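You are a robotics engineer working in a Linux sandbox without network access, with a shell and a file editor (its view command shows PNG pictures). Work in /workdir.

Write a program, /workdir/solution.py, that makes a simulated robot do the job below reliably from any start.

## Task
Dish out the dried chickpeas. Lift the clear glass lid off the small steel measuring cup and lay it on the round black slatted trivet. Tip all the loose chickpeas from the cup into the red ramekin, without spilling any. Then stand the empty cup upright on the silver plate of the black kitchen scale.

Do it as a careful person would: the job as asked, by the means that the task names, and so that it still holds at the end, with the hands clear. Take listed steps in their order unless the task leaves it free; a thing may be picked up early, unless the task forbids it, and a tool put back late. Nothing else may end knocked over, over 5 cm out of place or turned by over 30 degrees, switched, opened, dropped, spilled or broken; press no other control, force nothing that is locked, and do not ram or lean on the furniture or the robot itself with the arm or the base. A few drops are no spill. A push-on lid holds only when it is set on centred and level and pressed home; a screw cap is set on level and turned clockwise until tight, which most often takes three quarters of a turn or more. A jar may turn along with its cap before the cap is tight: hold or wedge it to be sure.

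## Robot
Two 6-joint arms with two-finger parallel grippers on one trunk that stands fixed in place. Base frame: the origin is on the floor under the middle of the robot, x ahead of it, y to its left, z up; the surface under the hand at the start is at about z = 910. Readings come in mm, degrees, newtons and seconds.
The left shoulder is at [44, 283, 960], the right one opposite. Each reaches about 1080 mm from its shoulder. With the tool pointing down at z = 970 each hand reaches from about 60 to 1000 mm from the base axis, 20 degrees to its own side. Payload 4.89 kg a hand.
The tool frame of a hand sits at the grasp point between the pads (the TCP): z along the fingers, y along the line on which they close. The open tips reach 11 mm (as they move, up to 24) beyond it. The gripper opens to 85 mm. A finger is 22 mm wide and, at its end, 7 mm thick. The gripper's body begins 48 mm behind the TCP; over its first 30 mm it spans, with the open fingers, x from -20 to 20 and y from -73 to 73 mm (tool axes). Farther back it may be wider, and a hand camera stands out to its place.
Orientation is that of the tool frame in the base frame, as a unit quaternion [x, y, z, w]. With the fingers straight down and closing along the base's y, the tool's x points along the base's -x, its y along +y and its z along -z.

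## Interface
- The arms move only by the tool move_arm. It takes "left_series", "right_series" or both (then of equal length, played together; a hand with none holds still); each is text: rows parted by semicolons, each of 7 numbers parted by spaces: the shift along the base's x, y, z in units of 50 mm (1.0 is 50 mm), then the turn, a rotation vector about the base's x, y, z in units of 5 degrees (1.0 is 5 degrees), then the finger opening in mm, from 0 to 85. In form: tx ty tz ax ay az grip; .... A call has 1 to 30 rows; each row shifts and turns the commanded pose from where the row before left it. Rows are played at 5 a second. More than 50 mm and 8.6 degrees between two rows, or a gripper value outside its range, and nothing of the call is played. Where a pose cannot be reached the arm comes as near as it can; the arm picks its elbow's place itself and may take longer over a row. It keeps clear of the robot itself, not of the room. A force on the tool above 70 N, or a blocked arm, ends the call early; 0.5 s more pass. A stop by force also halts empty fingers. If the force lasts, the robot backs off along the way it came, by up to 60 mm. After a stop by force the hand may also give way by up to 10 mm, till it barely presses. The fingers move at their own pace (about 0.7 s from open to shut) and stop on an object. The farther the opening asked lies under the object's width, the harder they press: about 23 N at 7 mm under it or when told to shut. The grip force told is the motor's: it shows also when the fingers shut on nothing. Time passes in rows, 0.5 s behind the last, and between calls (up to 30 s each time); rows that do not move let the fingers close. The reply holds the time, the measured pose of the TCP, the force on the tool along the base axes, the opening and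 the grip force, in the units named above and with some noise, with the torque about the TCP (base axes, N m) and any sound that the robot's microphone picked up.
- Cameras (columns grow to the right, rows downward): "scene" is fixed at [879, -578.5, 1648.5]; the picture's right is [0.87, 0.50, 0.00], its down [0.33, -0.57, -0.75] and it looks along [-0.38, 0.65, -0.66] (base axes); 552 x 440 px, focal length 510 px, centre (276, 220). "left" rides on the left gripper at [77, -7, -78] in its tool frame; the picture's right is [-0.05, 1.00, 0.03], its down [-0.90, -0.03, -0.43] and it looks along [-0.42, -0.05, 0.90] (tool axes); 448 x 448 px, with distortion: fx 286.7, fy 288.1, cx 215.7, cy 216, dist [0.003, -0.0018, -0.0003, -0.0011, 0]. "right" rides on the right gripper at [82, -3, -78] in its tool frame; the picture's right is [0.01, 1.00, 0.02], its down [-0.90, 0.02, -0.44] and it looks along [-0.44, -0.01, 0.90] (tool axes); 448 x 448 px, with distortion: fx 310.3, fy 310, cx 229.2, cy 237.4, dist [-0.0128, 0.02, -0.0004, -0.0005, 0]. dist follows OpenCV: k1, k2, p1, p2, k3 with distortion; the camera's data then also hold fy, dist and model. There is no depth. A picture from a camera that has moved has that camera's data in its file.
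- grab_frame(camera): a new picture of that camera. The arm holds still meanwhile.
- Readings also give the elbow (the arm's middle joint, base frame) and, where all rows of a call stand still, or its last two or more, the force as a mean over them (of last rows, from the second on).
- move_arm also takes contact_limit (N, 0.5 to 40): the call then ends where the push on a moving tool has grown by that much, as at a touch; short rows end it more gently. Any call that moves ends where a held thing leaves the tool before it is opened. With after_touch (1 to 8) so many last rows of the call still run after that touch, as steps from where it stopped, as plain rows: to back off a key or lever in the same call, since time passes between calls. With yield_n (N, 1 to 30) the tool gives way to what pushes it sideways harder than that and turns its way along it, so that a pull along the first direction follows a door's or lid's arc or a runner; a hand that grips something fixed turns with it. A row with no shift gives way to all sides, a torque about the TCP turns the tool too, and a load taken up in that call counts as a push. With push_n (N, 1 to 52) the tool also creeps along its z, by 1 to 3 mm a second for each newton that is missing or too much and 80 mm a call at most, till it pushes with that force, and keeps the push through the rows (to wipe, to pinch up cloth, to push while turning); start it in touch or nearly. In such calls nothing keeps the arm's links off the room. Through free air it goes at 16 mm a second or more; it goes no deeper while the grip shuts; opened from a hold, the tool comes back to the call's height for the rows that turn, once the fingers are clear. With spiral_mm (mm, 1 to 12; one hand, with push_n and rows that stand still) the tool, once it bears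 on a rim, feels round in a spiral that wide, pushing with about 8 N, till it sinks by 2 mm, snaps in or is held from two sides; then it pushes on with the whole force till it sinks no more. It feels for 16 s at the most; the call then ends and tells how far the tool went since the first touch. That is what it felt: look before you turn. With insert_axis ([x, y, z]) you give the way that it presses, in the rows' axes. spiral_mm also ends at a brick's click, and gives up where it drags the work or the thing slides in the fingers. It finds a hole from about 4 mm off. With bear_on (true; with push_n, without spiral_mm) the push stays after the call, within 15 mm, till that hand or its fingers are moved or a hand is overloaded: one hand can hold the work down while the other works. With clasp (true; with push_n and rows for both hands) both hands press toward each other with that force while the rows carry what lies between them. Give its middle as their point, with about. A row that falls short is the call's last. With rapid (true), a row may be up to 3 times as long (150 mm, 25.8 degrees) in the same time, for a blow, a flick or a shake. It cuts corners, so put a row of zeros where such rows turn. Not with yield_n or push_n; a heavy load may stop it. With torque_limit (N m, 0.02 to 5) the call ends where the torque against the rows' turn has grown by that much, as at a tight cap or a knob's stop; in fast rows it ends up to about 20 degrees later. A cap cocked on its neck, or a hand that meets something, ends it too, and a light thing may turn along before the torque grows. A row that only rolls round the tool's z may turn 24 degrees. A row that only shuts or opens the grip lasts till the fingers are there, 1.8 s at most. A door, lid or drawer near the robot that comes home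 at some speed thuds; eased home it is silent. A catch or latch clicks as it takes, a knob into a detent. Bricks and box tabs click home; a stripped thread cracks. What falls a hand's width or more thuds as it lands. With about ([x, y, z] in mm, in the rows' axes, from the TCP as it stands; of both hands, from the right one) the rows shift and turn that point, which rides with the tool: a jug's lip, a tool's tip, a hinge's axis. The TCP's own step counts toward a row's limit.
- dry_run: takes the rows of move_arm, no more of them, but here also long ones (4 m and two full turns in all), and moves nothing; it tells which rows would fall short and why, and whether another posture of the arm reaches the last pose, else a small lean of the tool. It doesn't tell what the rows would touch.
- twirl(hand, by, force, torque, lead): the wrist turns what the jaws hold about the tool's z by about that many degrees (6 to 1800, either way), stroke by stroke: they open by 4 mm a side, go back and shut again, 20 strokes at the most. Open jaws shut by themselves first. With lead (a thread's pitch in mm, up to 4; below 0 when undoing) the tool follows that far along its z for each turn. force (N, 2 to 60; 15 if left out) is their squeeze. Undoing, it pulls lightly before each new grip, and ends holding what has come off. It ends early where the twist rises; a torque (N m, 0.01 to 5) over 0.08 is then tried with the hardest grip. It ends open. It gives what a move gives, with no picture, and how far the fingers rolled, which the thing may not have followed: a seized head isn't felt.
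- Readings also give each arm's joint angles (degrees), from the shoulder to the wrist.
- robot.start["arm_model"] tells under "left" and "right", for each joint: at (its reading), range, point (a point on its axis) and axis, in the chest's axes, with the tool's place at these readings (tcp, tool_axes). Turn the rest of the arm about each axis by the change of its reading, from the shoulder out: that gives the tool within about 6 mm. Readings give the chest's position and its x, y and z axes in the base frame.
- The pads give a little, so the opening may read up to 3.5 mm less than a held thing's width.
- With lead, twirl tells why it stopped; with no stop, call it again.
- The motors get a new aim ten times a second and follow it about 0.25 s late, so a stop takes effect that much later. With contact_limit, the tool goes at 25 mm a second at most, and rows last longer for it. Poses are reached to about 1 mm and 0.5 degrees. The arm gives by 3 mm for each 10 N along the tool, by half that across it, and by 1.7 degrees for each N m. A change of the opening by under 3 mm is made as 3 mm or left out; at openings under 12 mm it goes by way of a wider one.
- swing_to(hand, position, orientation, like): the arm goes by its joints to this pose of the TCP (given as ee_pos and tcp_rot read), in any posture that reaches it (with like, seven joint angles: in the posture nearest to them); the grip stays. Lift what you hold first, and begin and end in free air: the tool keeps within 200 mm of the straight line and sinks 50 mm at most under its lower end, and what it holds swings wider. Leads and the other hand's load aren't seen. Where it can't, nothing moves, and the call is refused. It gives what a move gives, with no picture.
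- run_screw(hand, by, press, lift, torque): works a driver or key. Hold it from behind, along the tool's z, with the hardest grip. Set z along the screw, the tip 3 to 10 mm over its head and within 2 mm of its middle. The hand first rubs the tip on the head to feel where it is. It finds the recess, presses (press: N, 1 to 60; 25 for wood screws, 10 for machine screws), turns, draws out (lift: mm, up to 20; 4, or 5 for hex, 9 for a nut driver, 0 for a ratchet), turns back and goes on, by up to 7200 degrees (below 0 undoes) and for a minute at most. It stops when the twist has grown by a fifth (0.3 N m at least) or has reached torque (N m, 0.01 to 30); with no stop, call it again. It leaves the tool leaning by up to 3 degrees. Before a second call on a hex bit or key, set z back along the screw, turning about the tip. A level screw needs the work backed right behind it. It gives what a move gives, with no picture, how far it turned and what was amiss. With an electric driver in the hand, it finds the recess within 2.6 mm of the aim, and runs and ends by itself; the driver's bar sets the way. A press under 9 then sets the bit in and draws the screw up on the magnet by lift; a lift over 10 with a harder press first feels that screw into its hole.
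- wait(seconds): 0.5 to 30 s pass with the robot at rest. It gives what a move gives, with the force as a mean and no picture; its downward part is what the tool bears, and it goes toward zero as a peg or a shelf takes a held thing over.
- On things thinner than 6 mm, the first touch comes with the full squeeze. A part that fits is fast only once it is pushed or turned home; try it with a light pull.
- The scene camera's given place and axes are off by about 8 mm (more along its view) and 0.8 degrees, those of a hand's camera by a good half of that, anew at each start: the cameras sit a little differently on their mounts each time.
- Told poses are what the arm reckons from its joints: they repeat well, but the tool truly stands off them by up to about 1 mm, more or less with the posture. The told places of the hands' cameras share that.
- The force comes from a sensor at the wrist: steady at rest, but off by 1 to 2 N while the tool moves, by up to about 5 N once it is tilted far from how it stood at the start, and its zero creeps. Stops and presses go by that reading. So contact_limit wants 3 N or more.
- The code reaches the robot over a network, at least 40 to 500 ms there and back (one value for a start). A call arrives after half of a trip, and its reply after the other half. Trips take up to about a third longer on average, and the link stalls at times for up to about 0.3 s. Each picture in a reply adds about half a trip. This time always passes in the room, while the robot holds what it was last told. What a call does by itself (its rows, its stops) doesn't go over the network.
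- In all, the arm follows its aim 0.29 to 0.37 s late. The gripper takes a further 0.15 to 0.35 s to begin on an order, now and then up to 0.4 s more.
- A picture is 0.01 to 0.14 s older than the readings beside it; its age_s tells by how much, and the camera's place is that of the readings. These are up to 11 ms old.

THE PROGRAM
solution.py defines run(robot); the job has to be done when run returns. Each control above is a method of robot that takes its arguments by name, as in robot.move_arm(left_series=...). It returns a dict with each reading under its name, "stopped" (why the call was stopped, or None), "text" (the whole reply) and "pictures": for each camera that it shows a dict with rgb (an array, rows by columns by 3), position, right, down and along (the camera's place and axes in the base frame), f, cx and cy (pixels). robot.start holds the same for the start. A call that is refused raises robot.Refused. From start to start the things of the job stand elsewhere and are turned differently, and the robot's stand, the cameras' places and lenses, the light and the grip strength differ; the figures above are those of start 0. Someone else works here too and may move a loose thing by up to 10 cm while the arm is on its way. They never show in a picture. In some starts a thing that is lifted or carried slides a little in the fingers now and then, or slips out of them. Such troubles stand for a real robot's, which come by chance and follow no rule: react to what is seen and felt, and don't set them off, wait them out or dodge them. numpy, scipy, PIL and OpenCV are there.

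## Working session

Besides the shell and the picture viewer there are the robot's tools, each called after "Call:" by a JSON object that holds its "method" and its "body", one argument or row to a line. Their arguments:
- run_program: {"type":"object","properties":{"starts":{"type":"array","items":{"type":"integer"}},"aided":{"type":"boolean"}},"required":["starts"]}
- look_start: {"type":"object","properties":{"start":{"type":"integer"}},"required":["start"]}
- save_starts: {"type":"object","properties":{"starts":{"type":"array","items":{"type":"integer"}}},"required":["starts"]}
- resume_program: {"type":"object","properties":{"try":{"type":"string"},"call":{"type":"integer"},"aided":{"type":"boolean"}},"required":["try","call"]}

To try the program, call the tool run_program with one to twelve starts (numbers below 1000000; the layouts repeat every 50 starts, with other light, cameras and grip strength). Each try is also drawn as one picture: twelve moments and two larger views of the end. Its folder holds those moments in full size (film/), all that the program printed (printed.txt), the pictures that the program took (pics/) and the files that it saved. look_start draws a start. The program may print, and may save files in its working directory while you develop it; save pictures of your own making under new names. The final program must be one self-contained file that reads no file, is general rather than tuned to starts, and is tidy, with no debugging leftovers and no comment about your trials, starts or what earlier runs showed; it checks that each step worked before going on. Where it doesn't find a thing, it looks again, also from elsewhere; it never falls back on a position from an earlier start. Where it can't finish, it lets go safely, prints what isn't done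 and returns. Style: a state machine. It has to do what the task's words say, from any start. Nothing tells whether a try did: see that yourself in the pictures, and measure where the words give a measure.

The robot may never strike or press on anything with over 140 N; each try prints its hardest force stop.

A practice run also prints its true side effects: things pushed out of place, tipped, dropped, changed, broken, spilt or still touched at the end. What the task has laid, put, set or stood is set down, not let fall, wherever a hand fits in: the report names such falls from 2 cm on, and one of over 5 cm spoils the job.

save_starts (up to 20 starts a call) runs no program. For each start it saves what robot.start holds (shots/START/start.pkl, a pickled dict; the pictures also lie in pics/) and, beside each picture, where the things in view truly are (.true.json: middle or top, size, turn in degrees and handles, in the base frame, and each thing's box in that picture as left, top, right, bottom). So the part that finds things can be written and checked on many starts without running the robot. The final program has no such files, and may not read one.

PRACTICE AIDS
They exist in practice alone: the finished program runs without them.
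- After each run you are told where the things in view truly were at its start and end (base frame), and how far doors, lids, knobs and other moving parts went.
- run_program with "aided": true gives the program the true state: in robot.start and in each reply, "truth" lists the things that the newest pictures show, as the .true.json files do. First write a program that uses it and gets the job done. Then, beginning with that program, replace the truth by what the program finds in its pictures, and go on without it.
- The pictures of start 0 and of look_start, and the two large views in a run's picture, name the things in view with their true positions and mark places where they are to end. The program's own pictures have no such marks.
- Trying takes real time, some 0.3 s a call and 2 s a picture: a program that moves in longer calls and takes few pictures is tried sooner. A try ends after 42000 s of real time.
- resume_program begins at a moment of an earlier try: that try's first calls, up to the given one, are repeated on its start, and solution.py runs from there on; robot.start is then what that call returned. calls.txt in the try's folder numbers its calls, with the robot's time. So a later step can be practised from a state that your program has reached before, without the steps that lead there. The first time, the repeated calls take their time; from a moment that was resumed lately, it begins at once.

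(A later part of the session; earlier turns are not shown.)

View /workdir/dev/fin_pour.png

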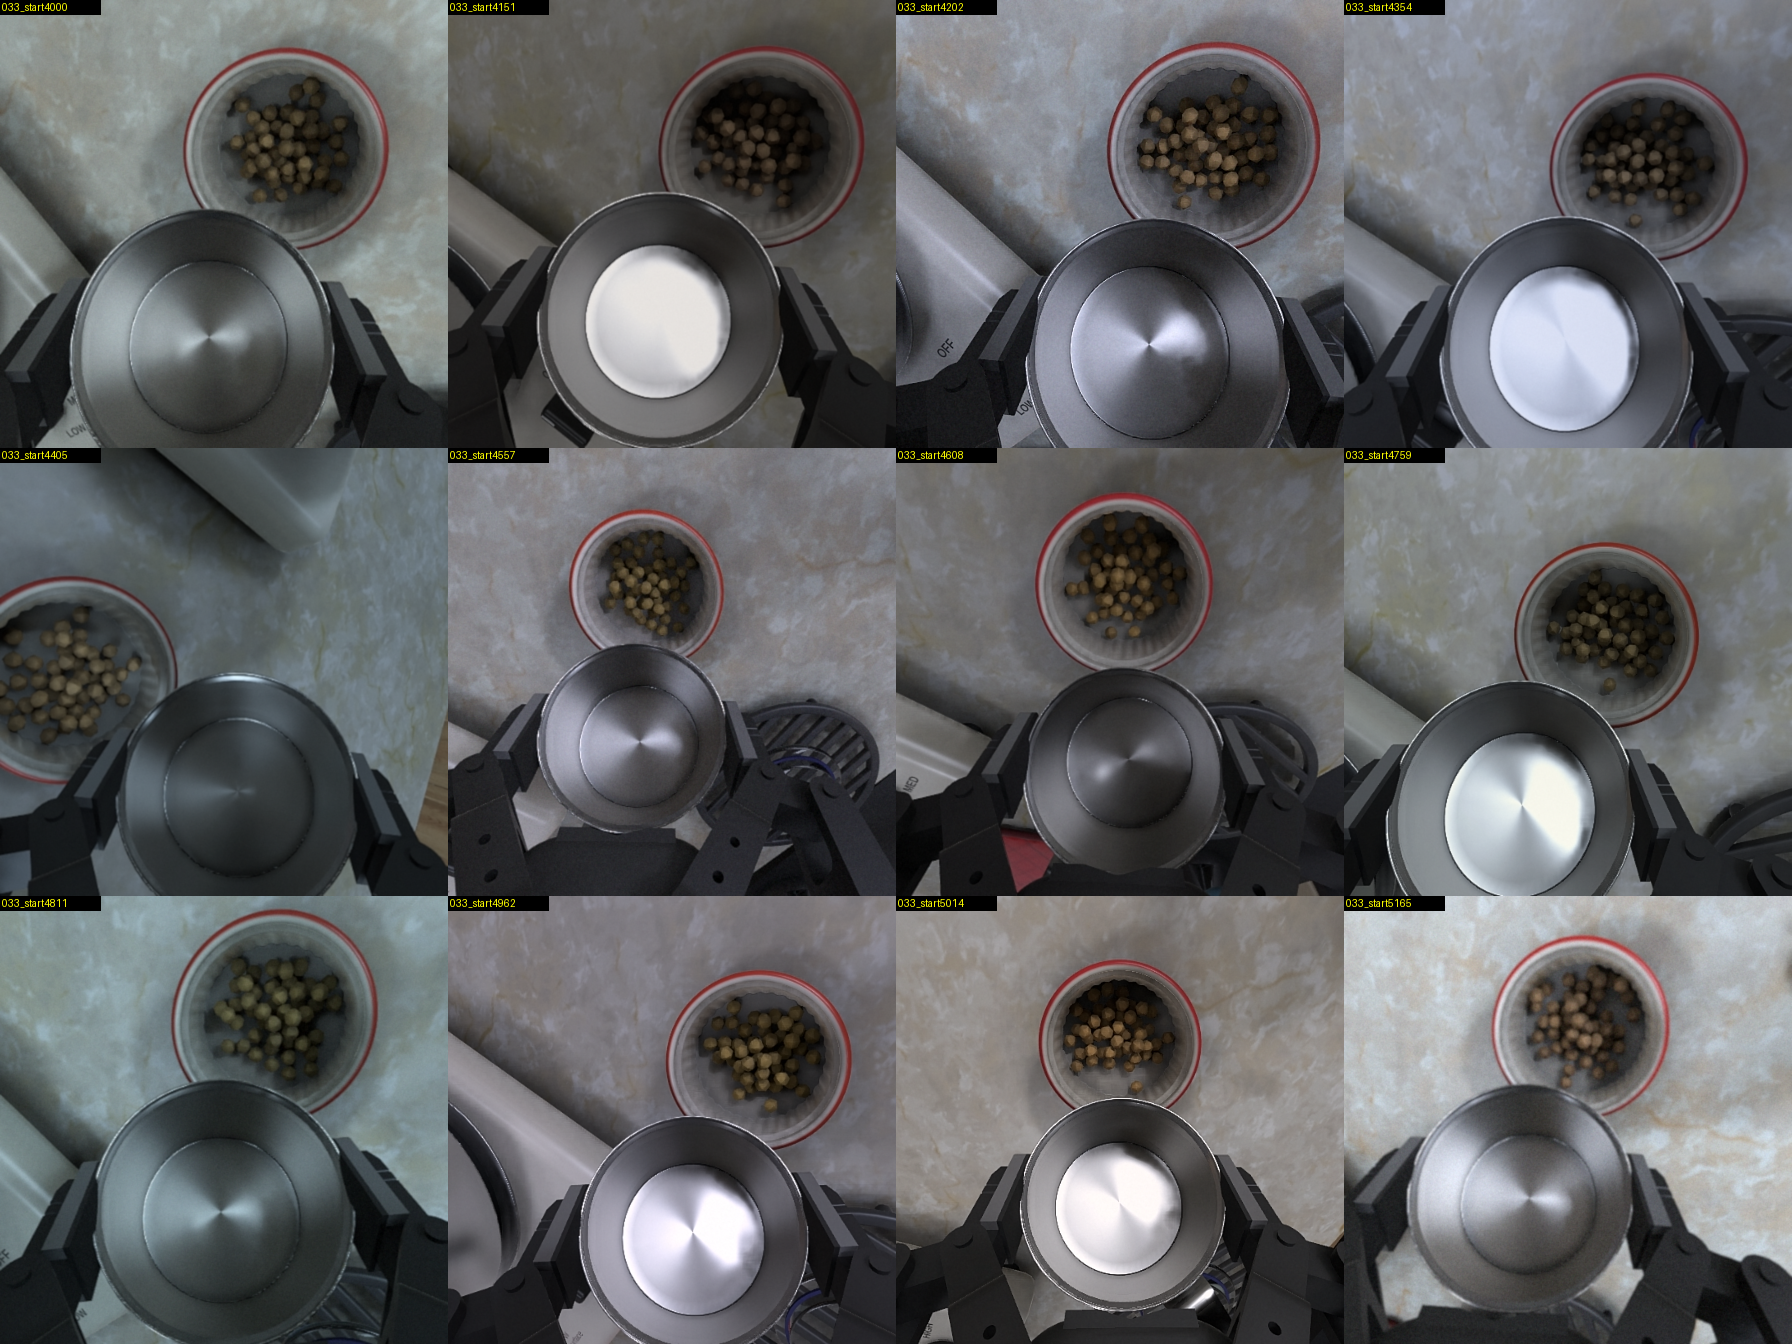

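View /workdir/dev/fin_cup.png

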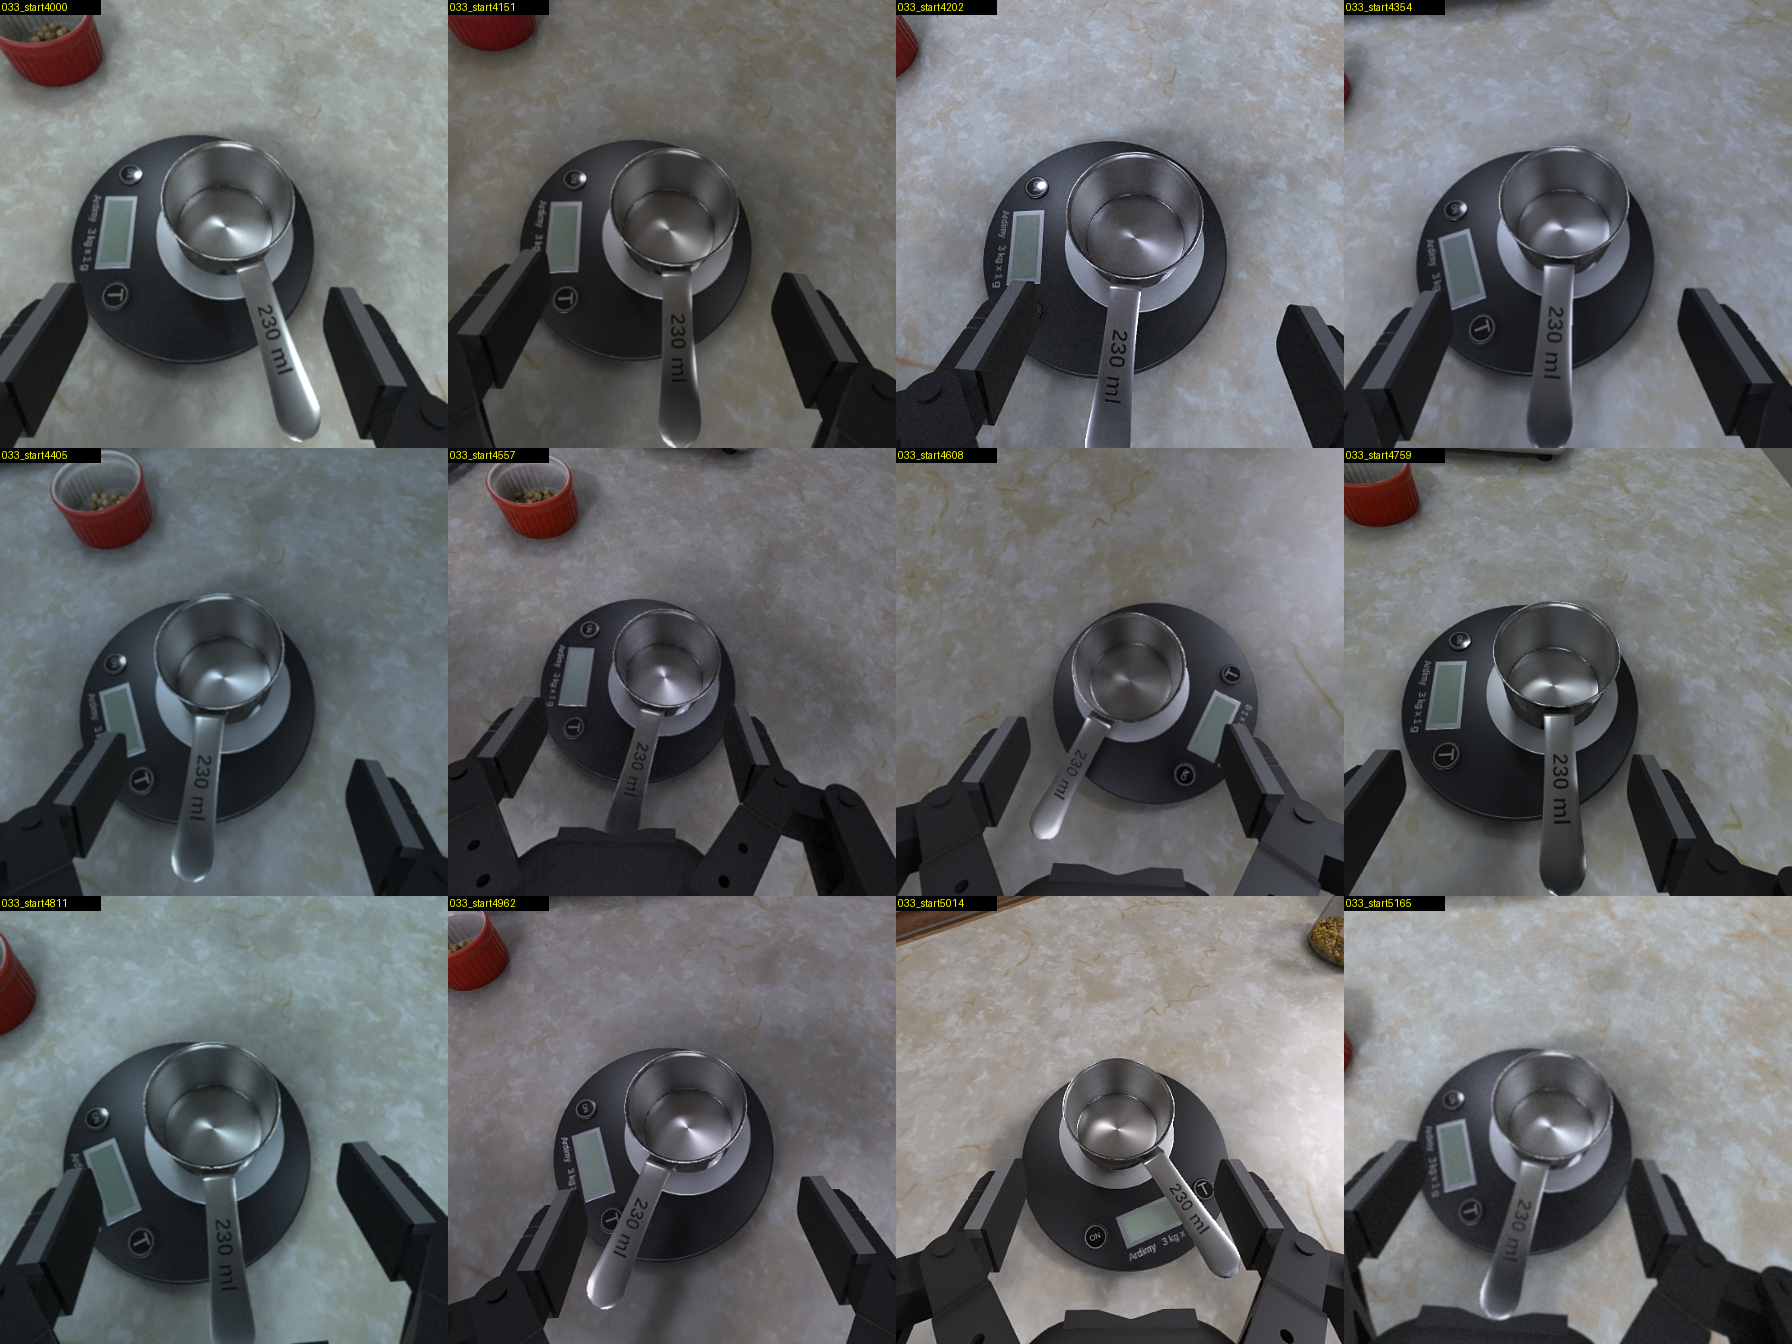

